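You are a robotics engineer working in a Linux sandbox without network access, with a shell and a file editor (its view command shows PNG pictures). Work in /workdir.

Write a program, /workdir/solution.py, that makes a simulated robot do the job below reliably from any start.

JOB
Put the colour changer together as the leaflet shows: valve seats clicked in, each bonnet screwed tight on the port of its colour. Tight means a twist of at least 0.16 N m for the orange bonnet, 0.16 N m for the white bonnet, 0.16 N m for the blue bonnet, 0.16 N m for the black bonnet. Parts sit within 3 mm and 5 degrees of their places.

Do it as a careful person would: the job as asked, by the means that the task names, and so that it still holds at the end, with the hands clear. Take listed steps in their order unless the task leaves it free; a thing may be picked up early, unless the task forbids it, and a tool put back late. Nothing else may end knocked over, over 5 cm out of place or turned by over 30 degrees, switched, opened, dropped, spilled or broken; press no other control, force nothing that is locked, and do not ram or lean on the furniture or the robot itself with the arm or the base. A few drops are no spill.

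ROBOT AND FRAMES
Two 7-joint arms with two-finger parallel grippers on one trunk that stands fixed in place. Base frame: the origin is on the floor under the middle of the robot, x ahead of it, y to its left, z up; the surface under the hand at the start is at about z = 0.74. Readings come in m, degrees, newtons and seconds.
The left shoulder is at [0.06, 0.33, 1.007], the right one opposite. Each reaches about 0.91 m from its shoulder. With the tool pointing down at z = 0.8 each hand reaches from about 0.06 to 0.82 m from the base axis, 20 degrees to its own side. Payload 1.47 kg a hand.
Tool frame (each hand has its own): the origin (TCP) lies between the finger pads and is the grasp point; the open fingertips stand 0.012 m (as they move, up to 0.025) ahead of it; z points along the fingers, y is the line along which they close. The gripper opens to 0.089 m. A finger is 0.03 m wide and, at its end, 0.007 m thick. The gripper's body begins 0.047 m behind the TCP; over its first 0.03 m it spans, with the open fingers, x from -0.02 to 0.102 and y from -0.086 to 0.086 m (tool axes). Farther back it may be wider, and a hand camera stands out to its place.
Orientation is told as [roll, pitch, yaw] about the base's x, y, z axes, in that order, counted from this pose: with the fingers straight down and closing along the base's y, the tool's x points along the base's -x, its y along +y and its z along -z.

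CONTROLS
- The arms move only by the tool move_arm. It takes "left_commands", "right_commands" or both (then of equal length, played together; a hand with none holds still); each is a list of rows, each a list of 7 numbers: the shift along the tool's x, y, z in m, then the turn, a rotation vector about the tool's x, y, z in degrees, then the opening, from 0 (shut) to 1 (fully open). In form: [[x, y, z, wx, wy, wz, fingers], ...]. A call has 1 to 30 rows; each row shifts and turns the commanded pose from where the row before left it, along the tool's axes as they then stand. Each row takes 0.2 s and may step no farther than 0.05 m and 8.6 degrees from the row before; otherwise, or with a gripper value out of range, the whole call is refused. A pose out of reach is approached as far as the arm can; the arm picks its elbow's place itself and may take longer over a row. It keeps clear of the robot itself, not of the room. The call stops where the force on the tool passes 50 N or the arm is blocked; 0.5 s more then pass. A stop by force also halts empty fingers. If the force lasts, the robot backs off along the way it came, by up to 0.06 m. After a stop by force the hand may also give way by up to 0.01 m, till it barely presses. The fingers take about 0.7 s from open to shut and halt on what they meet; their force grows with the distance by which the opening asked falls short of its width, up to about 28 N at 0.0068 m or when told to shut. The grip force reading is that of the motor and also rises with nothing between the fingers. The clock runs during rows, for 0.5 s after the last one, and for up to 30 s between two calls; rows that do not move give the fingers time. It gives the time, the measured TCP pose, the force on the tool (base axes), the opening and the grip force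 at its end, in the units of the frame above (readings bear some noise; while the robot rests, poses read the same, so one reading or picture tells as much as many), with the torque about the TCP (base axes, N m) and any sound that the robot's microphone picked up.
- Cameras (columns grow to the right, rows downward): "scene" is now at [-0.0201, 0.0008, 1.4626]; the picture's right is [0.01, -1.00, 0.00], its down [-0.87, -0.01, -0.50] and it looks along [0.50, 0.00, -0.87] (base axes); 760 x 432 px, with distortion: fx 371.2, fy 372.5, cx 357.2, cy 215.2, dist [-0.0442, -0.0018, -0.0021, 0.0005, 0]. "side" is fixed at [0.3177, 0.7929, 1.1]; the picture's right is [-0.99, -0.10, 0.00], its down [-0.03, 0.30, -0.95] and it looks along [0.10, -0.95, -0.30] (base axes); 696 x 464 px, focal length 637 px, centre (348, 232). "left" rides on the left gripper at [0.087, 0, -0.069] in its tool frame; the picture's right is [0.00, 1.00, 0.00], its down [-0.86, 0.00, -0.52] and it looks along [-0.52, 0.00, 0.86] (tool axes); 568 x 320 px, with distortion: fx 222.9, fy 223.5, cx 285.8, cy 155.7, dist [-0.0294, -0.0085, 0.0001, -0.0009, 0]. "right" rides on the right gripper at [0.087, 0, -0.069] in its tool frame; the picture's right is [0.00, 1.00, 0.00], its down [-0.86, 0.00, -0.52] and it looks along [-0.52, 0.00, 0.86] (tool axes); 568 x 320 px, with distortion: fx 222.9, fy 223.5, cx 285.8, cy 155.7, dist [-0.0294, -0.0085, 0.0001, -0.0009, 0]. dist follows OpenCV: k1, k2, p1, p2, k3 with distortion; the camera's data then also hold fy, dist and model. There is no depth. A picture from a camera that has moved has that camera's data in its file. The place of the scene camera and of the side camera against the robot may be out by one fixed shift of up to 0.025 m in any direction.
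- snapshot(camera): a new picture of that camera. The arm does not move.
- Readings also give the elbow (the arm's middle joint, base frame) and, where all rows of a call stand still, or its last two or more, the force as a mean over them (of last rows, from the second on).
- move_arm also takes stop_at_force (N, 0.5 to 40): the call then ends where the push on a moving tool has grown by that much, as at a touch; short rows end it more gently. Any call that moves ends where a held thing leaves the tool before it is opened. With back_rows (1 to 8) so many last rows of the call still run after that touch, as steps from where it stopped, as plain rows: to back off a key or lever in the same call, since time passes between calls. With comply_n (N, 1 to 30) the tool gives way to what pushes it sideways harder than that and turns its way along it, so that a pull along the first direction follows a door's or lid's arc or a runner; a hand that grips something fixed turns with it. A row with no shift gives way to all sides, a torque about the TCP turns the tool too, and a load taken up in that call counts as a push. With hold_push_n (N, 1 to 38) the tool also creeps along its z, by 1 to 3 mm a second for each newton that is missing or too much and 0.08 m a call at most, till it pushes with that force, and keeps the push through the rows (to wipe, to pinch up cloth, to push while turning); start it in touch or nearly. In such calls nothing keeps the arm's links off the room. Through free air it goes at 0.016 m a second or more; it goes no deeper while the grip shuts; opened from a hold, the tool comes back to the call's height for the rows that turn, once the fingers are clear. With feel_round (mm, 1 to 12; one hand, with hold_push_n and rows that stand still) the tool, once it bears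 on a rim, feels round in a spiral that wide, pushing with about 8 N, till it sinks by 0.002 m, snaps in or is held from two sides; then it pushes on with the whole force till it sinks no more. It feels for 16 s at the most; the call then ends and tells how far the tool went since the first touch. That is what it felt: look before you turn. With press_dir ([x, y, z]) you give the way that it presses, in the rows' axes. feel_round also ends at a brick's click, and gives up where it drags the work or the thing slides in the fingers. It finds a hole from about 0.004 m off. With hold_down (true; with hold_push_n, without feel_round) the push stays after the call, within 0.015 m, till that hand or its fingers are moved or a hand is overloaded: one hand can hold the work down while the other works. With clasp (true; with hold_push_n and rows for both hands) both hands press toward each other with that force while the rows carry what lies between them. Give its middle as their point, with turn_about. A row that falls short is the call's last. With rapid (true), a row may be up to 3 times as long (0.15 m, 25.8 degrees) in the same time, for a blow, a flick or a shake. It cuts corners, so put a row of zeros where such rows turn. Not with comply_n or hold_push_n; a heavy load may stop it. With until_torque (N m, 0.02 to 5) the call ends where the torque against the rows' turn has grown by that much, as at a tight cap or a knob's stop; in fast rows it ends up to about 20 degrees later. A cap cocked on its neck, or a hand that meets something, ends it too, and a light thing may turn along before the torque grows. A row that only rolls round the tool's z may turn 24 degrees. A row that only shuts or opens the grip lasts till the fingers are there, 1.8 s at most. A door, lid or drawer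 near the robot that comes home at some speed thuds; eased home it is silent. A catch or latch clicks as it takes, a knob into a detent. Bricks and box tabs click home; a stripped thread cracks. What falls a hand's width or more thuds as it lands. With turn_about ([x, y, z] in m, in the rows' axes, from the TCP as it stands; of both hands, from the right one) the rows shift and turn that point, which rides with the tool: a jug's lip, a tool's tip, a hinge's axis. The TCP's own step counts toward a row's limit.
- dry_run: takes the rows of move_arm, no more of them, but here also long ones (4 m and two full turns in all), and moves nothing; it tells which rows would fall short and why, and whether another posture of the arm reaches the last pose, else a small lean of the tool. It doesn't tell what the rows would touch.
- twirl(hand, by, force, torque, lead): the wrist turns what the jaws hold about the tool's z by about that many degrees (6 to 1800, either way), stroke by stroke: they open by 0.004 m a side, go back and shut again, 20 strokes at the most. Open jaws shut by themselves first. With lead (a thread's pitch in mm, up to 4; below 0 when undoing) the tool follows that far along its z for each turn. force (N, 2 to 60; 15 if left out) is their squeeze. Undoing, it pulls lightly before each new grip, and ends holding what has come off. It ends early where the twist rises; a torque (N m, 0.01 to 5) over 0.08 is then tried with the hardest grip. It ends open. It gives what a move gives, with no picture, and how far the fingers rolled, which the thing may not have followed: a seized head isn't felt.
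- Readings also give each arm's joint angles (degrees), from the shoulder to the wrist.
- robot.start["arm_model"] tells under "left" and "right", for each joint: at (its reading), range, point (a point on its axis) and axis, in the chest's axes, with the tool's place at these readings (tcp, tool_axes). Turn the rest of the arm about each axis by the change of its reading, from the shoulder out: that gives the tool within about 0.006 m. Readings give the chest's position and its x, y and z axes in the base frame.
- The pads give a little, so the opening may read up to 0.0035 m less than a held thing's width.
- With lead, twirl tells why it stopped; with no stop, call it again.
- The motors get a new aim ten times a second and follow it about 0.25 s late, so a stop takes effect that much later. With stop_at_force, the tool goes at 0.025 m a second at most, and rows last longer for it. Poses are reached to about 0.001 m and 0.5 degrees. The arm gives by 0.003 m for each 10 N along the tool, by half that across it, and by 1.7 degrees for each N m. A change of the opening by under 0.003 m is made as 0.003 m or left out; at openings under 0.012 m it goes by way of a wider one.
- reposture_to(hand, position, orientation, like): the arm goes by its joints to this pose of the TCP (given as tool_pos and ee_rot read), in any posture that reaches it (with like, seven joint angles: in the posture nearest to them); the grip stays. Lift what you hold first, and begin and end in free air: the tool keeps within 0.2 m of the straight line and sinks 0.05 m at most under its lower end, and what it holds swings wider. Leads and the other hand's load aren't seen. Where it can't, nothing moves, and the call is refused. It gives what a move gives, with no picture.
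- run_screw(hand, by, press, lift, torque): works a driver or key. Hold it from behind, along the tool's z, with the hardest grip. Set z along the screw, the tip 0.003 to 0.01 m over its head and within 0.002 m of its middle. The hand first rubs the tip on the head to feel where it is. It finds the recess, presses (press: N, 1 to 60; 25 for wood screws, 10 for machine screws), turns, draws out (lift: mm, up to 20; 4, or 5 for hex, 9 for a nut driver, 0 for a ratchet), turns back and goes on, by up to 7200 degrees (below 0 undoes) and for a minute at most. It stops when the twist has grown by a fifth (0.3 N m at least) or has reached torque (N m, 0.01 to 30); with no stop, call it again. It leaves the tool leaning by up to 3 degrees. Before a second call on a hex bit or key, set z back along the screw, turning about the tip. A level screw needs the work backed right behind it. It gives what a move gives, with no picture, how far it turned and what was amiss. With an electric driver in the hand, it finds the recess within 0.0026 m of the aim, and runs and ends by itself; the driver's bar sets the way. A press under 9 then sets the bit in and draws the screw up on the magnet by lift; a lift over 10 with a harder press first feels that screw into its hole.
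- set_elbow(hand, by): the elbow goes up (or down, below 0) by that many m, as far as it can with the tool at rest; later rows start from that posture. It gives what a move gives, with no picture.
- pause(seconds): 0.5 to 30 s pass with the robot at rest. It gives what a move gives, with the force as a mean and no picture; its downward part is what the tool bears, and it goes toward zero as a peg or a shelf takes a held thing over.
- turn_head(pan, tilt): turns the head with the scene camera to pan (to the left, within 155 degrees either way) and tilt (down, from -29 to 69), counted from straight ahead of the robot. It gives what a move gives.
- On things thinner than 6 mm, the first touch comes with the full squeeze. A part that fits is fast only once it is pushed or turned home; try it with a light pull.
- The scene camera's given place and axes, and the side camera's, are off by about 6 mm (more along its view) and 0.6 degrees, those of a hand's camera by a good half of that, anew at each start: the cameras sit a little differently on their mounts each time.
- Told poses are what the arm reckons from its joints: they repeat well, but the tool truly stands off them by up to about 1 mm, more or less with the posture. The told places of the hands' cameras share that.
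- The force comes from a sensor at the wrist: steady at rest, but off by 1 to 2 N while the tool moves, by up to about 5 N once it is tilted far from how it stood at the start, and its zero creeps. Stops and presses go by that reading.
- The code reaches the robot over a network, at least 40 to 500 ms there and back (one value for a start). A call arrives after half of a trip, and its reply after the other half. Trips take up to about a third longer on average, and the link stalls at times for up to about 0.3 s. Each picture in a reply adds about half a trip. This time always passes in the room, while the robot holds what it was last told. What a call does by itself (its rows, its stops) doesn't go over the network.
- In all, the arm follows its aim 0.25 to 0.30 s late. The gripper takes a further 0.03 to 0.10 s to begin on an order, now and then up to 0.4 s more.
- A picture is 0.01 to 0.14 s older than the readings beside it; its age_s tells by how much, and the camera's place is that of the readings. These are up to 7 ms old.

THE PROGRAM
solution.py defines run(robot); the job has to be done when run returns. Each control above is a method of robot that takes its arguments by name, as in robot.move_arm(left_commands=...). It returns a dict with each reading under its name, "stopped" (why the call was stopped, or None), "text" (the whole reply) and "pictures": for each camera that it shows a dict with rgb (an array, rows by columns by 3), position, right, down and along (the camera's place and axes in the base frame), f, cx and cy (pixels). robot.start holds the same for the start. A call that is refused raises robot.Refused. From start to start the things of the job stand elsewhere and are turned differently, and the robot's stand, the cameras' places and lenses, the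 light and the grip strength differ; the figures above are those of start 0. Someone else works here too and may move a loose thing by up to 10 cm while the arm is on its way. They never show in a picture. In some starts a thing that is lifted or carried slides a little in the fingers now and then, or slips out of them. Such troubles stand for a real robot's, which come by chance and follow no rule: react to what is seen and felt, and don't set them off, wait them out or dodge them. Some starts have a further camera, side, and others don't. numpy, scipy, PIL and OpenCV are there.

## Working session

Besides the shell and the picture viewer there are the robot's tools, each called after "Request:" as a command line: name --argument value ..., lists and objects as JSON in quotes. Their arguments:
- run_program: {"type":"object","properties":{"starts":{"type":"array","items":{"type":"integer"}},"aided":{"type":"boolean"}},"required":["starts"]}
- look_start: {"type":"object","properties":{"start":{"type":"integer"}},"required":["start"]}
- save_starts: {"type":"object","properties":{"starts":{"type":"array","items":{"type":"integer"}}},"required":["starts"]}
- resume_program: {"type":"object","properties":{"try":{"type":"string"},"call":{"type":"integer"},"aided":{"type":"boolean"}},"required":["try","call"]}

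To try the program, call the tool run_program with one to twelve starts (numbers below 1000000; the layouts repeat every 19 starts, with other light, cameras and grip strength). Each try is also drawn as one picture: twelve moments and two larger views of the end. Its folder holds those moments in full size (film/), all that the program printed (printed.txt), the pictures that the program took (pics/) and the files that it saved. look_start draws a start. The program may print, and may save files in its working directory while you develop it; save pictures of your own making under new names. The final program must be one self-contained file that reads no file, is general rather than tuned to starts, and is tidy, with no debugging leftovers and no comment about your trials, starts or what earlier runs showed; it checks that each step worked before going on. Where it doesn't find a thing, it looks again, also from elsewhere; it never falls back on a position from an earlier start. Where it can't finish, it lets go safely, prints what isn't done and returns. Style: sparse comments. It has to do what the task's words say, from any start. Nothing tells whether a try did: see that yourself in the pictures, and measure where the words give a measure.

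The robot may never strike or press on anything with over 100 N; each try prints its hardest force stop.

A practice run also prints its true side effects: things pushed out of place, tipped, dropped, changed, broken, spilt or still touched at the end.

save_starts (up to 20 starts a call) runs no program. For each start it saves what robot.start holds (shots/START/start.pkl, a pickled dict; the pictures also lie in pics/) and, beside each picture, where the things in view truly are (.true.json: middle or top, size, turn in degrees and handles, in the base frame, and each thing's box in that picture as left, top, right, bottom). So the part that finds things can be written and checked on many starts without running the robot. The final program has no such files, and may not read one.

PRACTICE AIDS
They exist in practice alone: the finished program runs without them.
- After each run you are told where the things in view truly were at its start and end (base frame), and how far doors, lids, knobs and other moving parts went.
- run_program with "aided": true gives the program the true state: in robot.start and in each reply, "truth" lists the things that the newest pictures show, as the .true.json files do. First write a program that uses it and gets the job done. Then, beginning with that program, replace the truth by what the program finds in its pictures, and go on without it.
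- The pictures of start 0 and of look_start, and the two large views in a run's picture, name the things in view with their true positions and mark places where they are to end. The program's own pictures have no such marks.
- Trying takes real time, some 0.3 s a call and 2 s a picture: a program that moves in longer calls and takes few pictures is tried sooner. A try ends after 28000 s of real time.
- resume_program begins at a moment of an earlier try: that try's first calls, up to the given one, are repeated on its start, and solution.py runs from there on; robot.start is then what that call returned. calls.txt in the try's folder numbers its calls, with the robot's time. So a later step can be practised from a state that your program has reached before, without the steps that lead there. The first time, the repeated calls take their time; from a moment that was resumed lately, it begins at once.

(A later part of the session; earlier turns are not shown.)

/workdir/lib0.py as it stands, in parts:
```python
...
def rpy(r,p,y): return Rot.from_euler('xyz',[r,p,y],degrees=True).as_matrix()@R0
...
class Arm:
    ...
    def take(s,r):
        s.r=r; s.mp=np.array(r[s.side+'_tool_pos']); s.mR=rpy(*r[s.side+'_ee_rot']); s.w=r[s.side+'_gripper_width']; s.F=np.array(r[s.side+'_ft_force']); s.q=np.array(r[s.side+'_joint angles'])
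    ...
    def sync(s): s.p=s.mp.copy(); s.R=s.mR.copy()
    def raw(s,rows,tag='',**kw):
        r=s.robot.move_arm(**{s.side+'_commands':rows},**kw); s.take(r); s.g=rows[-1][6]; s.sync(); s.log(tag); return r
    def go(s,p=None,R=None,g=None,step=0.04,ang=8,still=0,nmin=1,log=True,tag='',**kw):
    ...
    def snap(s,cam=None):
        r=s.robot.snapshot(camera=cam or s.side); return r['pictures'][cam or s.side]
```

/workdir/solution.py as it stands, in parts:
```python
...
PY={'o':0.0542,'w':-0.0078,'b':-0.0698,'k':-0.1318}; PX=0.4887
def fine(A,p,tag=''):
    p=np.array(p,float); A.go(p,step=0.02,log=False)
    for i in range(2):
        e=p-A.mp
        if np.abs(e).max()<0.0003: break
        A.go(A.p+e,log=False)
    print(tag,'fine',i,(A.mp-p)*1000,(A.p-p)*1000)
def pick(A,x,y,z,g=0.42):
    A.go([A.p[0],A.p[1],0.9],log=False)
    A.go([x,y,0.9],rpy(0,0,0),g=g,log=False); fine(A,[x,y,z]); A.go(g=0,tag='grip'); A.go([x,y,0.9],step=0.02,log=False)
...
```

Request:
run_program --starts '[0]' --aided true

```text
start 0: the program ran to its end; ended at 73 s after 54 calls; force stops 0; side effects: none; picture: runs/007_start0/film.png
truly, at the start (base frame, m): piston needle middle [0.337, -0.147, 0.772], turned 93.0 degrees; valve spring middle [0.289, -0.15, 0.76], turned 93.0 degrees; piston needle middle [0.34, -0.197, 0.772], turned 93.0 degrees; valve spring middle [0.292, -0.2, 0.76], turned 93.0 degrees; piston needle middle [0.343, -0.247, 0.772], turned 93.0 degrees; valve spring middle [0.295, -0.25, 0.76], turned 93.0 degrees; paint strainer middle [0.397, 0.131, 0.766], turned -70.0 degrees; valve seat middle [0.404, 0.202, 0.752], turned -167.0 degrees; valve seat middle [0.242, 0.059, 0.752], turned 172.0 degrees; valve seat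 middle [0.409, -0.185, 0.752], turned 56.0 degrees; orange bonnet middle [0.324, 0.075, 0.757], turned -6.0 degrees; white bonnet middle [0.295, -0.062, 0.757], turned 157.0 degrees; blue bonnet middle [0.45, 0.259, 0.757], turned -91.0 degrees; black bonnet middle [0.385, -0.022, 0.757], turned 29.0 degrees; needle stand middle [0.316, -0.198, 0.757], turned -87.0 degrees; leaflet middle [0.711, 0.017, 0.873], turned -103.0 degrees
truly, at the end (base frame, m): piston needle middle [0.337, -0.147, 0.772], turned 93.0 degrees; valve spring middle [0.289, -0.15, 0.76], turned 93.0 degrees; piston needle middle [0.34, -0.197, 0.772], turned 93.0 degrees; valve spring middle [0.292, -0.2, 0.76], turned 93.0 degrees; piston needle middle [0.343, -0.247, 0.772], turned 93.0 degrees; valve spring middle [0.295, -0.25, 0.76], turned 93.0 degrees; paint strainer middle [0.397, 0.131, 0.766], turned -70.0 degrees; valve seat middle [0.488, 0.053, 0.801], turned -158.0 degrees; valve seat middle [0.488, -0.009, 0.8], turned 170.0 degrees; valve seat middle [0.488, -0.071, 0.8], turned 64.0 degrees; orange bonnet middle [0.324, 0.075, 0.757], turned -6.0 degrees; white bonnet middle [0.295, -0.062, 0.757], turned 157.0 degrees; blue bonnet middle [0.45, 0.259, 0.757], turned -91.0 degrees; black bonnet middle [0.385, -0.022, 0.757], turned 29.0 degrees; leaflet middle [0.711, 0.017, 0.873], turned -103.0 degrees; primed cover middle [0.533, 0.4, 0.755], turned -93.0 degrees
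tool went since the first touch': [-0.0009, -0.001, -0.0136], 'heard': 'snap'}
open r t 22.8 p [ 0.4877 -0.0703  0.8282] err [-0.2 -0.1  0.6] rot [-0.3, 0.3, -0.3] F [0.3 0.1 0.1] T [-0.01, 0.06, 0.01] w 0.0374 0.1 q [  61   20  -32  120   14   45 -159]  
[[0.404, 0.202, 0.752], [0.242, 0.059, 0.752], [0.488, -0.071, 0.8]]
 fine 1 [-0.7  0.3  0.3] [-0.2  0.2 -0.4]
grip r t 33.5 p [0.2414 0.0581 0.7822] err [-0.4 -1.1  0.6] rot [0.2, 0.0, 0.0] F [-0.2  0.2  0.2] T [-0.03, -0.03, 0.01] w 0.0227 28.3 q [  83   12  -17  138    7   31 -120]  
 fine 0 [-0.2 -0.3  0. ] [0. 0. 0.]
touch r t 41.4 p [ 0.4896 -0.0081  0.8415] err [-0.1 -0.3 14.5] rot [0.2, 0.0, 0.0] F [0.1 0.  0.2] T [-0.04, 0.04, 0.0] w 0.0227 27.8 q [  62   24  -27  111   14   49 -153] stopped in row 6 (right hand): FORCE;  
feel r t 44.7 p [ 0.4882 -0.0086  0.8296] err [0. 0. 0.] rot [0.1, 0.3, 0.1] F [-1.3 -0.1 -1.3] T [0.05, 0.05, 0.02] w 0.0223 28.0 q [  60   24  -26  111   14   48 -153] stopped in row 5 (right hand): it sank and bears again, or is held from two sides; the commanded pose is now the measured one {'the right tool went since the first touch': [-0.0014, -0.0004, -0.0118], 'heard': 'snap'}
open r t 46.2 p [ 0.4894 -0.0085  0.8307] err [1.2 0.1 1.1] rot [0.2, 0.3, 0.1] F [0.2 0.2 0.1] T [-0.04, 0.03, 0.01] w 0.0374 0.0 q [  60   24  -26  111   14   48 -153]  
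[[0.404, 0.202, 0.752], [0.488, -0.009, 0.8], [0.488, -0.071, 0.8]]
 fine 1 [-0.6 -0.9  1. ] [-1.6 -1.5 -1. ]
grip r t 56.6 p [0.4033 0.201  0.7828] err [0.9 0.5 1.8] rot [0.1, -0.1, -0.1] F [0.4 0.3 0.2] T [-0.05, 0.05, 0.01] w 0.022 28.4 q [  71   45  -18   85   16   53 -132]  
 fine 1 [-0.2 -0.2  0.6] [-0.8  0.2 -0.7]
touch r t 66.0 p [0.4874 0.0539 0.8404] err [ 1.5 -0.5 14.1] rot [0.0, -0.1, -0.1] F [ 0.9 -0.2  0.1] T [-0.03, 0.06, 0.01] w 0.022 27.8 q [  62   30  -24  101   15   52 -148] stopped in row 6 (right hand): FORCE;  
feel r t 68.8 p [0.4881 0.0541 0.8315] err [0. 0. 0.] rot [-0.3, 0.2, -0.2] F [-0.6 -0.8  1.8] T [-0.02, 0.08, 0.01] w 0.0212 28.3 q [  62   31  -23  100   15   52 -147] stopped in row 5 (right hand): it sank and bears again, or is held from two sides; the commanded pose is now the measured one {'the right tool went since the first touch': [-0.0004, 0.0, -0.009]}
open r t 70.4 p [0.4882 0.054  0.8315] err [ 0.1 -0.1  0. ] rot [-0.3, 0.2, -0.2] F [0.4 0.  0. ] T [0.01, 0.06, 0.01] w 0.0374 0.0 q [  62   31  -23  100   15   52 -147]  
[[0.488, 0.053, 0.801], [0.488, -0.009, 0.8], [0.488, -0.071, 0.8]]
```

```bash
cd /workdir; d=$(ls -d runs/* | tail -1); cut -c1-620 $d/printed.txt | head -c 3500
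```

```text
 fine 0 [-0.3 -0.2 -0.2] [0. 0. 0.]
grip r t 8.3 p [ 0.4084 -0.185   0.7821] err [-0.6  0.   0.1] rot [0.0, 0.0, 0.1] F [0.  0.1 0.1] T [-0.02, 0.01, 0.0] w 0.0223 27.7 q [  59    5  -35  148    6   28 -162]  
 fine 1 [0.1 0.7 0.1] [ 0.7  0.4 -0.3]
touch r t 17.4 p [ 0.4886 -0.0692  0.8411] err [-0.8  0.2 14.4] rot [0.0, 0.0, 0.1] F [0.  0.2 0.4] T [-0.04, 0.02, 0.0] w 0.0223 28.1 q [  63   18  -33  119   14   46 -158] stopped in row 6 (right hand): FORCE;  
feel r t 20.9 p [ 0.4879 -0.0702  0.8276] err [0. 0. 0.] rot [-0.4, 0.3, -0.3] F [0.  0.1 0.3] T [0.0, 0.03, -0.03] w 0.0216 27.7 q [  61   20  -31  120   14   45 -158] stopped in row 5 (right hand): it sank and bears again, or is held from two sides; the commanded pose is now the measured one {'the right tool went since the first touch': [-0.0009, -0.001, -0.0136], 'heard': 'snap'}
open r t 22.8 p [ 0.4877 -0.0703  0.8282] err [-0.2 -0.1  0.6] rot [-0.3, 0.3, -0.3] F [0.3 0.1 0.1] T [-0.01, 0.06, 0.01] w 0.0374 0.1 q [  61   20  -32  120   14   45 -159]  
[[0.404, 0.202, 0.752], [0.242, 0.059, 0.752], [0.488, -0.071, 0.8]]
 fine 1 [-0.7  0.3  0.3] [-0.2  0.2 -0.4]
grip r t 33.5 p [0.2414 0.0581 0.7822] err [-0.4 -1.1  0.6] rot [0.2, 0.0, 0.0] F [-0.2  0.2  0.2] T [-0.03, -0.03, 0.01] w 0.0227 28.3 q [  83   12  -17  138    7   31 -120]  
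 fine 0 [-0.2 -0.3  0. ] [0. 0. 0.]
touch r t 41.4 p [ 0.4896 -0.0081  0.8415] err [-0.1 -0.3 14.5] rot [0.2, 0.0, 0.0] F [0.1 0.  0.2] T [-0.04, 0.04, 0.0] w 0.0227 27.8 q [  62   24  -27  111   14   49 -153] stopped in row 6 (right hand): FORCE;  
feel r t 44.7 p [ 0.4882 -0.0086  0.8296] err [0. 0. 0.] rot [0.1, 0.3, 0.1] F [-1.3 -0.1 -1.3] T [0.05, 0.05, 0.02] w 0.0223 28.0 q [  60   24  -26  111   14   48 -153] stopped in row 5 (right hand): it sank and bears again, or is held from two sides; the commanded pose is now the measured one {'the right tool went since the first touch': [-0.0014, -0.0004, -0.0118], 'heard': 'snap'}
open r t 46.2 p [ 0.4894 -0.0085  0.8307] err [1.2 0.1 1.1] rot [0.2, 0.3, 0.1] F [0.2 0.2 0.1] T [-0.04, 0.03, 0.01] w 0.0374 0.0 q [  60   24  -26  111   14   48 -153]  
[[0.404, 0.202, 0.752], [0.488, -0.009, 0.8], [0.488, -0.071, 0.8]]
 fine 1 [-0.6 -0.9  1. ] [-1.6 -1.5 -1. ]
grip r t 56.6 p [0.4033 0.201  0.7828] err [0.9 0.5 1.8] rot [0.1, -0.1, -0.1] F [0.4 0.3 0.2] T [-0.05, 0.05, 0.01] w 0.022 28.4 q [  71   45  -18   85   16   53 -132]  
 fine 1 [-0.2 -0.2  0.6] [-0.8  0.2 -0.7]
touch r t 66.0 p [0.4874 0.0539 0.8404] err [ 1.5 -0.5 14.1] rot [0.0, -0.1, -0.1] F [ 0.9 -0.2  0.1] T [-0.03, 0.06, 0.01] w 0.022 27.8 q [  62   30  -24  101   15   52 -148] stopped in row 6 (right hand): FORCE;  
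feel r t 68.8 p [0.4881 0.0541 0.8315] err [0. 0. 0.] rot [-0.3, 0.2, -0.2] F [-0.6 -0.8  1.8] T [-0.02, 0.08, 0.01] w 0.0212 28.3 q [  62   31  -23  100   15   52 -147] stopped in row 5 (right hand): it sank and bears again, or is held from two sides; the commanded pose is now the measured one {'the right tool went since the first touch': [-0.0004, 0.0, -0.009]}
open r t 70.4 p [0.4882 0.054  0.8315] err [ 0.1 -0.1  0. ] rot [-0.3, 0.2, -0.2] F [0.4 0.  0. ] T [0.01, 0.06, 0.01] w 0.0374 0.0 q [  62   31  -23  100   15   52 -147]  
[[0.488, 0.053, 0.801], [0.488, -0.009, 0.8], [0.488, -0.071, 0.8]]
```

```bash
cd /workdir
python3 - <<'E'
s=open('probe.py').read()
s=s[:s.index('PY=')]+"PY={'o':0.053,'w':-0.009,'b':-0.071,'k':-0.133}; PX=0.488\n"+s[s.index('def fine'):s.index('def run')]
s+='''
def tru(robot,name): print(name,[(t['centre'],t['tilt']) for t in robot.snapshot(camera='scene')['truth'] if name in t['name']])
Z=[0,0,0,0,0,0,0]
'''
open('common.py','w').write(s)
E
cat > probe.py <<'E'
def run(robot):
    L=Arm(robot,'left');R=Arm(robot,'right')
    R.go([PX,PY['o'],0.845],rpy(0,0,0),g=0,log=False)
    R.go(R.p-[0,0,0.02],step=0.002,stop_at_force=4,tag='touch')
    for f in (20,28,33,38): R.raw([Z]*8,tag=f'push{f}',hold_push_n=f)
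    for (x,y),k,dx in [((0.337,-0.147),'b',0),((0.34,-0.197),'w',0.0012),((0.343,-0.247),'o',-0.0025)]:
        pick(R,x,y,0.805,0.38)
        R.go([PX+dx,PY[k],0.9],log=False); fine(R,[PX+dx,PY[k],0.870]); R.snap()
        R.go([*R.p[:2],0.832],step=0.003,stop_at_force=3,tag='touch')
        if R.mp[2]>0.85: R.raw([Z]*5,tag='feel',hold_push_n=8,feel_round=4)
        R.go(g=0.38,tag='open'); R.go([PX,PY[k],0.88],log=False); R.snap()
    tru(robot,'needle'); tru(robot,'seat')
    for (x,y),k,dx in [((0.289,-0.15),'b',0),((0.292,-0.2),'w',0.0012),((0.295,-0.25),'o',-0.0025)]:
        pick(R,x,y,0.787,0.33)
        R.go([PX+dx,PY[k],0.9],log=False); fine(R,[PX+dx,PY[k],0.872]); R.snap()
        R.go([*R.p[:2],0.85],step=0.002,stop_at_force=3,tag='touch')
        if dx<0: R.raw([Z]*5,tag='feel',hold_push_n=8,feel_round=4)
        R.go(g=0.33,tag='open'); R.go([PX,PY[k],0.89],log=False); R.snap()
    tru(robot,'spring')
    pick(R,0.397,0.131,0.805,0.38)
    R.go([*R.p[:2],0.93],log=False); R.go([PX,PY['k'],0.93],log=False); fine(R,[PX,PY['k'],0.872]); R.snap()
    R.go([*R.p[:2],0.84],step=0.002,stop_at_force=3,tag='touch')
    R.raw([Z]*5,tag='feel',hold_push_n=12,feel_round=4)
    R.go(g=0.38,tag='open'); R.go([PX,PY['k'],0.9],log=False); R.go([0.46,-0.04,0.87],log=False); R.snap()
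    tru(robot,'strainer')
E
cat lib0.py common.py probe.py > solution.py
```

```text
(no output)
```

Request:
resume_program --try "007_start0" --call 53 --aided true

```text
start 0: the program crashed; ended at 86 s after 7 calls; force stops 0; side effects: none; picture: runs/008_start0/film.png
truly, at the start (base frame, m): piston needle middle [0.337, -0.147, 0.772], turned 93.0 degrees; valve spring middle [0.289, -0.15, 0.76], turned 93.0 degrees; piston needle middle [0.34, -0.197, 0.772], turned 93.0 degrees; valve spring middle [0.292, -0.2, 0.76], turned 93.0 degrees; piston needle middle [0.343, -0.247, 0.772], turned 93.0 degrees; valve spring middle [0.295, -0.25, 0.76], turned 93.0 degrees; paint strainer middle [0.397, 0.131, 0.766], turned -70.0 degrees; valve seat middle [0.404, 0.202, 0.752], turned -167.0 degrees; valve seat middle [0.242, 0.059, 0.752], turned 172.0 degrees; valve seat middle [0.409, -0.185, 0.752], turned 56.0 degrees; orange bonnet middle [0.324, 0.075, 0.757], turned -6.0 degrees; white bonnet middle [0.295, -0.062, 0.757], turned 157.0 degrees; blue bonnet middle [0.45, 0.259, 0.757], turned -91.0 degrees; black bonnet middle [0.385, -0.022, 0.757], turned 29.0 degrees; needle stand middle [0.316, -0.198, 0.757], turned -87.0 degrees; leaflet middle [0.711, 0.017, 0.873], turned -103.0 degrees
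truly, at the end (base frame, m): piston needle middle [0.337, -0.147, 0.772], turned 93.0 degrees; valve spring middle [0.289, -0.15, 0.76], turned 93.0 degrees; piston needle middle [0.34, -0.197, 0.772], turned 93.0 degrees; valve spring middle [0.292, -0.2, 0.76], turned 93.0 degrees; piston needle middle [0.343, -0.247, 0.772], turned 93.0 degrees; valve spring middle [0.295, -0.25, 0.76], turned 93.0 degrees; paint strainer middle [0.397, 0.131, 0.766], turned -70.0 degrees; valve seat middle [0.488, 0.053, 0.8], turned -159.0 degrees; valve seat middle [0.488, -0.009, 0.8], turned 170.0 degrees; valve seat middle [0.488, -0.071, 0.8], turned 64.0 degrees; orange bonnet middle [0.324, 0.075, 0.757], turned -6.0 degrees; white bonnet middle [0.295, -0.062, 0.757], turned 157.0 degrees; blue bonnet middle [0.45, 0.259, 0.757], turned -91.0 degrees; black bonnet middle [0.385, -0.022, 0.757], turned 29.0 degrees; leaflet middle [0.711, 0.017, 0.873], turned -103.0 degrees; primed cover middle [0.533, 0.4, 0.755], turned -93.0 degrees
touch r t 75.2 p [0.4876 0.0529 0.838 ] err [-0.4 -0.1 13. ] rot [-0.3, 0.2, -0.2] F [ 0.3 -0.1  0.9] T [0.02, 0.06, 0.0] w 0.0 22.7 q [  62   30  -23  100   14   52 -147] stopped in row 6 (right hand): FORCE;  
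push20 r t 77.6 p [0.4881 0.0531 0.8377] err [0. 0. 0.] rot [-0.2, 0.2, -0.2] F [-6.3 -6.4 20.4] T [-0.22, 0.32, 0.03] w 0.0 22.0 q [  61   30  -23  100   14   52 -147]  
push28 r t 80.0 p [0.4879 0.0533 0.8367] err [0. 0. 0.] rot [-0.3, 0.3, -0.3] F [-10.6  -9.   28.2] T [-0.34, 0.43, 0.0] w 0.0 22.5 q [  61   30  -22  100   14   52 -147]  {'heard': 'snap'}
push33 r t 82.4 p [0.488  0.0534 0.8367] err [0. 0. 0.] rot [-0.3, 0.4, -0.2] F [-13.6 -11.2  33.7] T [-0.39, 0.54, 0.05] w 0.0 21.9 q [  61   31  -22  100   14   53 -147]  
push38 r t 84.8 p [0.4881 0.0535 0.8367] err [0. 0. 0.] rot [-0.2, 0.3, -0.3] F [-13.8 -12.4  37.8] T [-0.41, 0.56, 0.01] w 0.0 22.2 q [  61   31  -22  100   14   53 -147]  
 r t 86.0 p [0.4865 0.0533 0.8771] err [ -1.6  -0.2 -22.9] rot [-0.3, 0.2, -0.2] F [ 0.3  0.1 -0.1] T [-0.02, 0.06, 0.0] w 0.0 23.3 q [  61   27  -22   99   12   57 -145]  
Traceback (most recent call last):
  File "solution.py", line 59, in run
    pick(R,x,y,0.805,0.38)
    ~~~~^^^^^^^^^^^^^^^^^^
  File "solution.py", line 48, in pick
    A.go([A.p[0],A.p[1],0.9],log=False)
    ~~~~^^^^^^^^^^^^^^^^^^^^^^^^^^^^^^^
  File "solution.py", line 35, in go
    if short and not kw: raise RuntimeError('short')
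                         ^^^^^^^^^^^^^^^^^^^^^^^^^^^
RuntimeError: short
```

```bash
cd /workdir; d=$(ls -d runs/* | tail -1); echo $d; grep -v fine $d/printed.txt | sed 's/ q \[[^]]*\]//; s/ rot \[[^]]*\]//; s/; the commanded pose is now the measured one//' | cut -c1-420 | head -c 5500
```

```text
runs/008_start0
touch r t 75.2 p [0.4876 0.0529 0.838 ] err [-0.4 -0.1 13. ] F [ 0.3 -0.1  0.9] T [0.02, 0.06, 0.0] w 0.0 22.7 stopped in row 6 (right hand): FORCE;  
push20 r t 77.6 p [0.4881 0.0531 0.8377] err [0. 0. 0.] F [-6.3 -6.4 20.4] T [-0.22, 0.32, 0.03] w 0.0 22.0  
push28 r t 80.0 p [0.4879 0.0533 0.8367] err [0. 0. 0.] F [-10.6  -9.   28.2] T [-0.34, 0.43, 0.0] w 0.0 22.5  {'heard': 'snap'}
push33 r t 82.4 p [0.488  0.0534 0.8367] err [0. 0. 0.] F [-13.6 -11.2  33.7] T [-0.39, 0.54, 0.05] w 0.0 21.9  
push38 r t 84.8 p [0.4881 0.0535 0.8367] err [0. 0. 0.] F [-13.8 -12.4  37.8] T [-0.41, 0.56, 0.01] w 0.0 22.2  
 r t 86.0 p [0.4865 0.0533 0.8771] err [ -1.6  -0.2 -22.9] F [ 0.3  0.1 -0.1] T [-0.02, 0.06, 0.0] w 0.0 23.3  
Traceback (most recent call last):
  File "solution.py", line 59, in run
    pick(R,x,y,0.805,0.38)
    ~~~~^^^^^^^^^^^^^^^^^^
  File "solution.py", line 48, in pick
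    A.go([A.p[0],A.p[1],0.9],log=False)
    ~~~~^^^^^^^^^^^^^^^^^^^^^^^^^^^^^^^
  File "solution.py", line 35, in go
    if short and not kw: raise RuntimeError('short')
                         ^^^^^^^^^^^^^^^^^^^^^^^^^^^
RuntimeError: short
```

```bash
cd /workdir
python3 - <<'E'
s=open('lib0.py').read()
s+='''    def up(s,d,g=None):
        n=int(np.ceil(d/0.03)); v=s.mR.T@[0,0,d/n]
        r=s.robot.move_arm(**{s.side+'_commands':[[*map(float,v),0,0,0,s.g if g is None else g]]*n}); s.take(r); s.sync()
'''
open('lib0.py','w').write(s)
s=open('probe.py').read()
s=s.replace("for f in (20,28,33,38): R.raw([Z]*8,tag=f'push{f}',hold_push_n=f)","R.raw([Z]*8,tag='push',hold_push_n=34); R.up(0.05)")
open('probe.py','w').write(s)
E
cat > pl.sh <<'E'
#!/bin/bash
d=${1:-$(ls -d /workdir/runs/* | tail -1)}; echo $d; grep -v fine $d/printed.txt | sed 's/ q \[[^]]*\]//; s/; the commanded pose is now the measured one//; s/stopped in row \([0-9]*\) ([a-z]* hand)/STOP\1/; s/the [a-z]* tool went since the first touch/went/' | cut -c1-${2:-420}
E
chmod +x pl.sh; cat lib0.py common.py probe.py > solution.py
```

```text
(no output)
```

Request:
resume_program --try "007_start0" --call 53 --aided true

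```text
start 0: the program crashed; ended at 111 s after 28 calls; force stops 0; side effects: none; picture: runs/009_start0/film.png
truly, at the start (base frame, m): piston needle middle [0.337, -0.147, 0.772], turned 93.0 degrees; valve spring middle [0.289, -0.15, 0.76], turned 93.0 degrees; piston needle middle [0.34, -0.197, 0.772], turned 93.0 degrees; valve spring middle [0.292, -0.2, 0.76], turned 93.0 degrees; piston needle middle [0.343, -0.247, 0.772], turned 93.0 degrees; valve spring middle [0.295, -0.25, 0.76], turned 93.0 degrees; paint strainer middle [0.397, 0.131, 0.766], turned -70.0 degrees; valve seat middle [0.404, 0.202, 0.752], turned -167.0 degrees; valve seat middle [0.242, 0.059, 0.752], turned 172.0 degrees; valve seat middle [0.409, -0.185, 0.752], turned 56.0 degrees; orange bonnet middle [0.324, 0.075, 0.757], turned -6.0 degrees; white bonnet middle [0.295, -0.062, 0.757], turned 157.0 degrees; blue bonnet middle [0.45, 0.259, 0.757], turned -91.0 degrees; black bonnet middle [0.385, -0.022, 0.757], turned 29.0 degrees; needle stand middle [0.316, -0.198, 0.757], turned -87.0 degrees; leaflet middle [0.711, 0.017, 0.873], turned -103.0 degrees
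truly, at the end (base frame, m): piston needle middle [0.489, -0.071, 0.81], turned 93.0 degrees; valve spring middle [0.289, -0.15, 0.76], turned 94.0 degrees; piston needle middle [0.326, -0.177, 0.766], turned 89.0 degrees; valve spring middle [0.292, -0.2, 0.76], turned 94.0 degrees; piston needle middle [0.343, -0.247, 0.772], turned 93.0 degrees; valve spring middle [0.295, -0.249, 0.76], turned 94.0 degrees; paint strainer middle [0.397, 0.131, 0.766], turned -70.0 degrees; valve seat middle [0.488, 0.053, 0.8], turned -158.0 degrees; valve seat middle [0.488, -0.009, 0.8], turned 170.0 degrees; valve seat middle [0.488, -0.071, 0.8], turned 64.0 degrees; orange bonnet middle [0.324, 0.075, 0.757], turned -6.0 degrees; white bonnet middle [0.295, -0.062, 0.757], turned 157.0 degrees; blue bonnet middle [0.45, 0.259, 0.757], turned -91.0 degrees; black bonnet middle [0.385, -0.022, 0.757], turned 29.0 degrees; needle stand middle [0.316, -0.198, 0.757], turned -86.0 degrees; red sample middle [0.537, -0.4, 0.755], turned -87.0 degrees
touch r t 75.2 p [0.4876 0.0529 0.838 ] err [-0.4 -0.1 13. ] rot [-0.3, 0.2, -0.2] F [ 0.3 -0.1  0.9] T [0.02, 0.06, 0.0] w 0.0 22.7 q [  62   30  -23  100   14   52 -147] stopped in row 6 (right hand): FORCE;  
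push r t 77.6 p [0.4878 0.0532 0.8367] err [0. 0. 0.] rot [-0.3, 0.4, -0.3] F [-13.8 -11.3  34.6] T [-0.4, 0.53, 0.0] w 0.0 22.1 q [  61   31  -22  100   14   53 -147]  {'heard': 'snap'}
 fine 1 [-0.4  0.3  0. ] [-1.   0.6 -1.1]
grip r t 87.3 p [ 0.3366 -0.1468  0.805 ] err [ 0.6 -0.4  1.1] rot [-0.1, 0.1, 0.2] F [0.4 0.  0.2] T [-0.02, 0.05, 0.01] w 0.0223 27.8 q [  62   -9  -30  156   -8   32 -140]  
 fine 1 [ 0.1 -0.4  0. ] [-0.3 -0.5 -1.3]
touch r t 97.5 p [ 0.4876 -0.0706  0.8434] err [-0.1  0.9 11.4] rot [0.0, -0.1, 0.2] F [0.6 0.6 0.3] T [0.03, 0.14, 0.01] w 0.0223 27.5 q [  60   17  -31  120   12   46 -158] stopped in row 11 (right hand): FORCE;  
open r t 98.7 p [ 0.4888 -0.0706  0.8434] err [1.2 0.  0. ] rot [-0.1, -0.1, 0.2] F [ 0.3 -0.1  0.4] T [0.01, 0.05, 0.01] w 0.0338 0.1 q [  60   17  -31  120   12   46 -158]  
 fine 1 [0.1 0.2 0.4] [ 0.   0.7 -0.2]
grip r t 108.1 p [ 0.3401 -0.1968  0.8054] err [ 0.1 -0.5  0.6] rot [-0.1, -0.1, 0.2] F [ 0.4 -0.3  0.3] T [0.03, 0.07, 0.0] w 0.0223 27.9 q [  58  -14  -35  160  -16   32 -143]  
 r t 110.8 p [ 0.3464 -0.1901  0.9001] err [-142.8 -181.1    0.1] rot [-0.1, -0.1, 0.2] F [0.5 0.1 0.2] T [-0.02, 0.07, 0.0] w 0.0 22.7 q [  56  -28  -29  152  -17   54 -141] stopped in row 1 (right hand): the held thing left the tool; the commanded pose is now the measured one {'heard': 'thud'}
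Traceback (most recent call last):
  File "solution.py", line 63, in run
    R.go([PX+dx,PY[k],0.9],log=False); fine(R,[PX+dx,PY[k],0.870]); R.snap()
    ~~~~^^^^^^^^^^^^^^^^^^^^^^^^^^^^^
  File "solution.py", line 35, in go
    if short and not kw: raise RuntimeError('short')
                         ^^^^^^^^^^^^^^^^^^^^^^^^^^^
RuntimeError: short
```

```bash
cd /workdir; ./pl.sh | grep -v '^open\|^grip' | head -c 5500
```

```text
/workdir/runs/009_start0
touch r t 75.2 p [0.4876 0.0529 0.838 ] err [-0.4 -0.1 13. ] rot [-0.3, 0.2, -0.2] F [ 0.3 -0.1  0.9] T [0.02, 0.06, 0.0] w 0.0 22.7 STOP6: FORCE;  
push r t 77.6 p [0.4878 0.0532 0.8367] err [0. 0. 0.] rot [-0.3, 0.4, -0.3] F [-13.8 -11.3  34.6] T [-0.4, 0.53, 0.0] w 0.0 22.1  {'heard': 'snap'}
touch r t 97.5 p [ 0.4876 -0.0706  0.8434] err [-0.1  0.9 11.4] rot [0.0, -0.1, 0.2] F [0.6 0.6 0.3] T [0.03, 0.14, 0.01] w 0.0223 27.5 STOP11: FORCE;  
 r t 110.8 p [ 0.3464 -0.1901  0.9001] err [-142.8 -181.1    0.1] rot [-0.1, -0.1, 0.2] F [0.5 0.1 0.2] T [-0.02, 0.07, 0.0] w 0.0 22.7 STOP1: the held thing left the tool {'heard': 'thud'}
Traceback (most recent call last):
  File "solution.py", line 63, in run
  File "solution.py", line 35, in go
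    if short and not kw: raise RuntimeError('short')
                         ^^^^^^^^^^^^^^^^^^^^^^^^^^^
RuntimeError: short
```

```bash
cd /workdir; tail -12 runs/009_start0/calls.txt; ls runs/009_start0/film runs/009_start0/pics | tr '\n' ' '
```

```text
70 97.5 s move_arm
71 98.7 s move_arm
72 99.7 s move_arm
73 99.9 s snapshot
74 101.0 s move_arm
75 103.0 s move_arm
76 104.7 s move_arm
77 105.7 s move_arm
78 106.7 s move_arm
79 108.1 s move_arm
80 109.8 s move_arm
81 110.8 s move_arm
runs/009_start0/film: 00_72s.png 01_78s.png 02_78s.png 03_84s.png 04_89s.png 05_89s.png 06_94s.png 07_94s.png 08_100s.png 09_106s.png 10_106s.png 11_111s.png  runs/009_start0/pics: 067_right.json 067_right.png 087_right.json 087_right.png 092_right.json 092_right.png 
```

View /workdir/runs/009_start0/film.png

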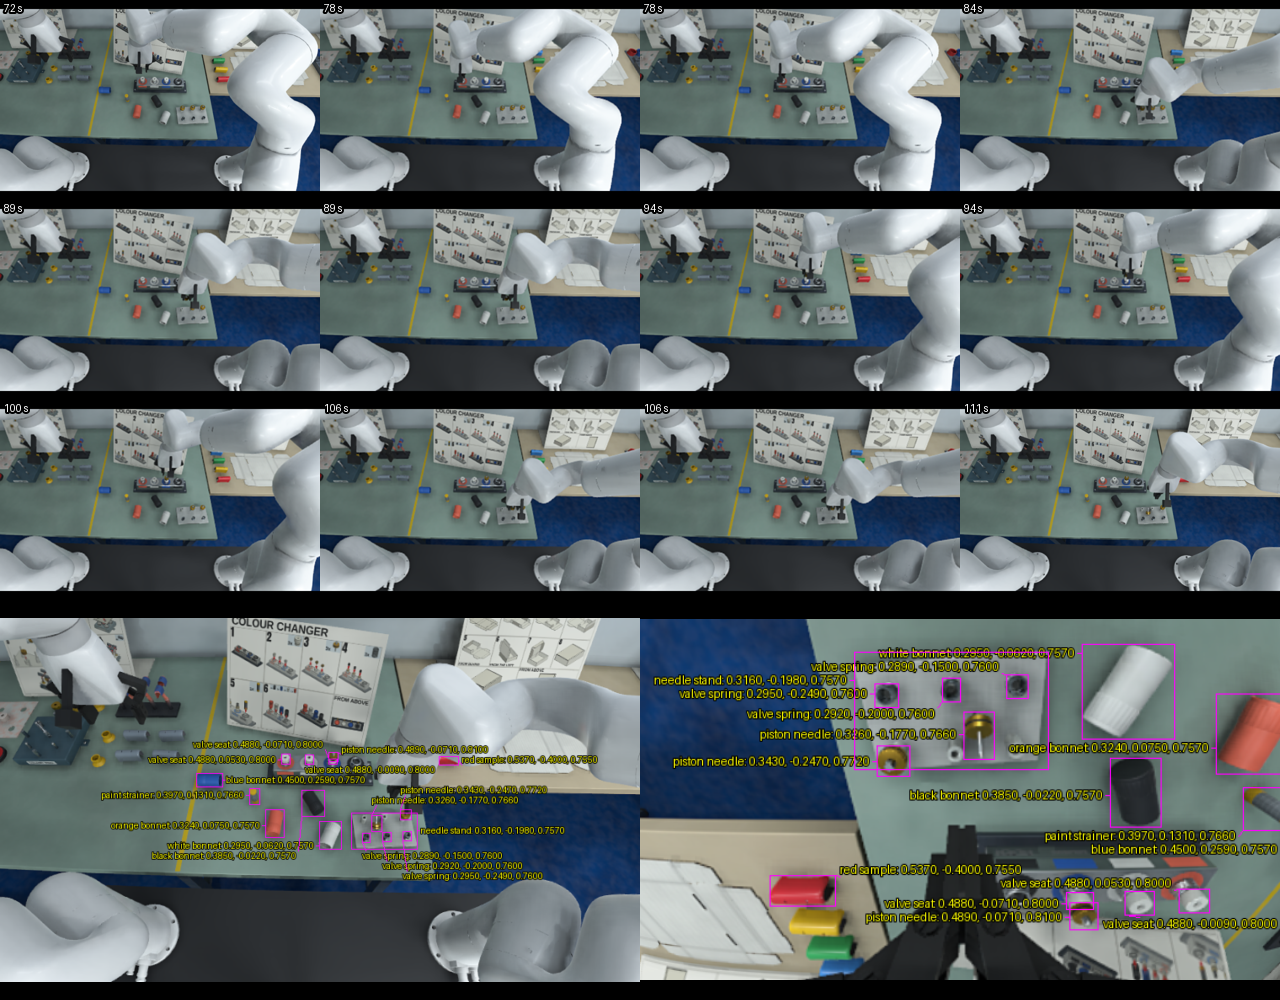

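```bash
cd /workdir
sed -i 's/pick(R,x,y,0.805,0.38)/pick(R,x,y,0.8005,0.38)/; s/PY\[k\],0.870\]/PY[k],0.866]/' probe.py; cat lib0.py common.py probe.py > solution.py
```

```text
(no output)
```

Request:
resume_program --try "007_start0" --call 53 --aided true

```text
start 0: the program crashed; ended at 267 s after 121 calls; force stops 0; side effects: none; picture: runs/010_start0/film.png
truly, at the start (base frame, m): piston needle middle [0.337, -0.147, 0.772], turned 93.0 degrees; valve spring middle [0.289, -0.15, 0.76], turned 93.0 degrees; piston needle middle [0.34, -0.197, 0.772], turned 93.0 degrees; valve spring middle [0.292, -0.2, 0.76], turned 93.0 degrees; piston needle middle [0.343, -0.247, 0.772], turned 93.0 degrees; valve spring middle [0.295, -0.25, 0.76], turned 93.0 degrees; paint strainer middle [0.397, 0.131, 0.766], turned -70.0 degrees; valve seat middle [0.404, 0.202, 0.752], turned -167.0 degrees; valve seat middle [0.242, 0.059, 0.752], turned 172.0 degrees; valve seat middle [0.409, -0.185, 0.752], turned 56.0 degrees; orange bonnet middle [0.324, 0.075, 0.757], turned -6.0 degrees; white bonnet middle [0.295, -0.062, 0.757], turned 157.0 degrees; blue bonnet middle [0.45, 0.259, 0.757], turned -91.0 degrees; black bonnet middle [0.385, -0.022, 0.757], turned 29.0 degrees; needle stand middle [0.316, -0.198, 0.757], turned -87.0 degrees; leaflet middle [0.711, 0.017, 0.873], turned -103.0 degrees
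truly, at the end (base frame, m): piston needle middle [0.489, -0.071, 0.81], turned 98.0 degrees; valve spring middle [0.489, -0.072, 0.832], turned 93.0 degrees; piston needle middle [0.488, -0.009, 0.81], turned 96.0 degrees; valve spring middle [0.489, -0.009, 0.832], turned 95.0 degrees; piston needle middle [0.487, 0.053, 0.81], turned 93.0 degrees; valve spring middle [0.486, 0.054, 0.832], turned 94.0 degrees; paint strainer middle [0.488, -0.133, 0.814], turned -62.0 degrees; valve seat middle [0.488, 0.053, 0.8], turned -158.0 degrees; valve seat middle [0.488, -0.009, 0.8], turned 170.0 degrees; valve seat middle [0.488, -0.071, 0.8], turned 64.0 degrees; orange bonnet middle [0.324, 0.075, 0.757], turned -6.0 degrees; white bonnet middle [0.295, -0.062, 0.757], turned 157.0 degrees; blue bonnet middle [0.45, 0.259, 0.757], turned -91.0 degrees; black bonnet middle [0.385, -0.022, 0.757], turned 29.0 degrees; needle stand middle [0.316, -0.199, 0.757], turned -87.0 degrees; leaflet middle [0.711, 0.017, 0.873], turned -103.0 degrees
 [ 0.  -0.2 16.7] rot [-0.1, -0.1, -0.1] F [0.7 0.  0.6] T [0.01, 0.09, 0.0] w 0.0148 28.4 q [  60   27  -21  100   11   55 -145] stopped in row 6 (right hand): FORCE;  
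feel r t 222.6 p [0.4874 0.0544 0.859 ] err [0. 0. 0.] rot [-0.1, -0.1, -0.2] F [ 0.5 -0.4  0.4] T [0.03, 0.07, 0.0] w 0.0148 28.2 q [  59   28  -20  100   11   54 -145] stopped in row 5 (right hand): it sank and bears again, or is held from two sides; the commanded pose is now the measured one {'the right tool went since the first touch': [0.0009, -0.0001, -0.0081]}
open r t 223.9 p [0.4875 0.0544 0.859 ] err [0.1 0.  0. ] rot [-0.1, -0.1, -0.2] F [ 0.4 -0.3  0. ] T [0.04, 0.07, 0.0] w 0.0295 0.0 q [  59   28  -20  100   11   54 -145]  
spring [([0.489, -0.072, 0.832], 0), ([0.489, -0.009, 0.832], 0), ([0.486, 0.054, 0.832], 0)]
 fine 1 [-0.3  0.1 -0.3] [-0.2 -0.1  0.3]
grip r t 234.7 p [0.3968 0.1312 0.8058] err [-0.   0.3  0.5] rot [-0.1, -0.1, -0.2] F [ 0.6 -0.3  0. ] T [0.04, 0.1, 0.0] w 0.018 27.9 q [  67   31  -15  103   10   47 -133]  
 fine 1 [0.2 0.6 0.5] [0.3 0.4 0.4]
touch r t 246.5 p [ 0.4883 -0.1327  0.8534] err [ 0.  -0.1 13.4] rot [-0.1, -0.1, -0.2] F [ 0.2 -0.1  0.6] T [-0.01, 0.08, 0.01] w 0.018 27.8 q [  53   10  -29  126    7   45 -160] stopped in row 12 (right hand): FORCE;  
feel r t 263.8 p [ 0.4908 -0.1337  0.8526] err [0. 0. 0.] rot [0.9, -0.5, 0.6] F [0.1 6.5 4.4] T [0.36, 0.05, -0.01] w 0.0176 28.0 q [  50   10  -26  126    7   44 -162]  {'the right tool went since the first touch': [0.002, -0.0013, -0.001]}
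open r t 265.6 p [ 0.4907 -0.1338  0.8527] err [-0.1 -0.1  0.1] rot [0.9, -0.5, 0.5] F [ 0.5 -0.1  0.2] T [0.01, 0.08, 0.0] w 0.0346 0.0 q [  50   10  -26  126    7   44 -162]  
 r t 266.8 p [ 0.4866 -0.1382  0.8955] err [-1.4 -5.2 -4.5] rot [0.1, -0.2, 0.1] F [ 0.6 -0.1 -0.1] T [0.01, 0.1, 0.0] w 0.0346 0.0 q [  50    5  -26  124    3   51 -158]  
Traceback (most recent call last):
  File "solution.py", line 79, in run
    R.go(g=0.38,tag='open'); R.go([PX,PY['k'],0.9],log=False); R.go([0.46,-0.04,0.87],log=False); R.snap()
                             ~~~~^^^^^^^^^^^^^^^^^^^^^^^^^^^^
  File "solution.py", line 35, in go
    if short and not kw: raise RuntimeError('short')
                         ^^^^^^^^^^^^^^^^^^^^^^^^^^^
RuntimeError: short
```

```bash
cd /workdir; ./pl.sh | grep -v '^open\|^grip' | sed 's/ T \[[^]]*\]//' | head -14; tail -3 runs/010_start0/calls.txt;  ls runs/010_start0/pics | grep png | tr '\n' ' '
```

```text
/workdir/runs/010_start0
touch r t 75.2 p [0.4876 0.0529 0.838 ] err [-0.4 -0.1 13. ] rot [-0.3, 0.2, -0.2] F [ 0.3 -0.1  0.9] w 0.0 22.7 STOP6: FORCE;  
push r t 77.6 p [0.4878 0.0532 0.8367] err [0. 0. 0.] rot [-0.3, 0.4, -0.3] F [-13.8 -11.3  34.6] w 0.0 22.1  {'heard': 'snap'}
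touch r t 95.7 p [ 0.4882 -0.0708  0.8475] err [ 0.   0.5 15.5] rot [0.0, 0.2, 0.2] F [-0.3  0.5 -0.6] w 0.0223 27.6 STOP8: FORCE;  
touch r t 116.0 p [ 0.4886 -0.0091  0.8494] err [-0.9  0.4 17.4] rot [0.0, -0.3, 0.2] F [-0.4  0.4 -0.3] w 0.0227 27.7 STOP8: FORCE;  
touch r t 136.4 p [0.486  0.0531 0.8566] err [ 1.8 -0.8 24.6] rot [0.0, 0.1, -0.2] F [ 0.7  0.  -0.4] w 0.0227 27.9 STOP5: FORCE;  
feel r t 155.0 p [0.4877 0.0547 0.8387] err [0. 0. 0.] rot [-1.2, 0.0, 0.4] F [ 5.4 -3.2  4.9] w 0.0227 27.9  {'went': [0.0009, 0.0015, -0.0009]}
needle [([0.488, -0.071, 0.81], 0), ([0.488, -0.009, 0.81], 0), ([0.488, 0.054, 0.81], 0)]
seat [([0.488, 0.053, 0.8], 0), ([0.488, -0.009, 0.8], 0), ([0.488, -0.071, 0.8], 0)]
touch r t 178.2 p [ 0.4878 -0.0711  0.8592] err [-2.5  2.5  9.2] rot [0.2, 0.7, 0.4] F [ 0.6 -0.1  0.7] w 0.0148 27.5 STOP10: FORCE;  
touch r t 198.2 p [ 0.4896 -0.0089  0.868 ] err [ 0.9  0.4 18. ] rot [-0.1, -0.1, -0.1] F [0.5 0.1 0.3] w 0.0148 27.8 STOP5: FORCE;  
touch r t 219.8 p [0.4859 0.0539 0.8667] err [ 0.  -0.2 16.7] rot [-0.1, -0.1, -0.1] F [0.7 0.  0.6] w 0.0148 28.4 STOP6: FORCE;  
feel r t 222.6 p [0.4874 0.0544 0.859 ] err [0. 0. 0.] rot [-0.1, -0.1, -0.2] F [ 0.5 -0.4  0.4] w 0.0148 28.2 STOP5: it sank and bears again, or is held from two sides {'went': [0.0009, -0.0001, -0.0081]}
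spring [([0.489, -0.072, 0.832], 0), ([0.489, -0.009, 0.832], 0), ([0.486, 0.054, 0.832], 0)]
172 263.8 s move_arm
173 265.6 s move_arm
174 266.8 s move_arm
067_right.png 085_right.png 090_right.png 104_right.png 109_right.png 123_right.png 129_right.png 130_scene.png 131_scene.png 144_right.png 149_right.png 162_right.png 167_right.png 180_right.png 186_right.png 187_scene.png 201_right.png 
```

```bash
cd /workdir
cat > probe.py <<'E'
def frame(z,x):
    z=np.array(z,float);x=np.array(x,float);return np.column_stack([x,np.cross(z,x),z])
def run(robot):
    L=Arm(robot,'left');R=Arm(robot,'right')
    R.up(0.05); R.go([0.35,-0.35,1.0],rpy(0,0,0),log=False)
    c=np.array([0.324,0.075,0.7575]); y=np.radians(-6); a=np.array([np.cos(y),np.sin(y),0]); U=np.array([0,0,1.])
    th=np.radians(45); z=a*np.sin(th)-U*np.cos(th); x=a*np.cos(th)+U*np.sin(th); Rp=frame(z,x)
    p=c-a*0.022+U*0.013
    L.go([0.40,0.25,0.95],rpy(0,0,90),g=0.52); L.go([0.38,0.15,0.92],rpy(0,0,174))
    L.go(p+U*0.08,Rp); L.snap(); L.go(p,step=0.015); L.snap(); L.go(g=0,tag='grip')
    L.go(p+U*0.05); L.snap(); tru(robot,'orange')
    Q=Rot.from_rotvec(np.cross(a,-U)*np.pi/2).as_matrix()
    c2=np.array([0.31,0.18,0.74+0.0295]); p2=c2+Q@(p-c)
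    L.go(p2+U*0.02,Q@Rp); L.snap(); L.snap('side'); tru(robot,'orange')
    L.go(p2-U*0.005,step=0.002,stop_at_force=3,tag='touch'); L.go(g=0.55); L.go(L.p+U*0.06); tru(robot,'orange')
    t=[t for t in robot.snapshot(camera='scene')['truth'] if 'orange' in t['name']][0]; print(t)
    L.go([*t['centre'][:2],0.87],rpy(0,0,174)); L.go([*t['centre'][:2],0.87],rpy(0,0,90)); fine(L,[*t['centre'][:2],0.805]); L.go(g=0,tag='grip')
    L.go([*L.p[:2],0.925]); L.go([PX,PY['o'],0.925]); fine(L,[PX,PY['o'],0.915]); L.snap(); L.snap('side')
    L.go([*L.p[:2],0.85],step=0.003,stop_at_force=4,tag='touch'); L.snap('side'); tru(robot,'orange')
E
cat lib0.py common.py probe.py > solution.py
```

```text
(no output)
```

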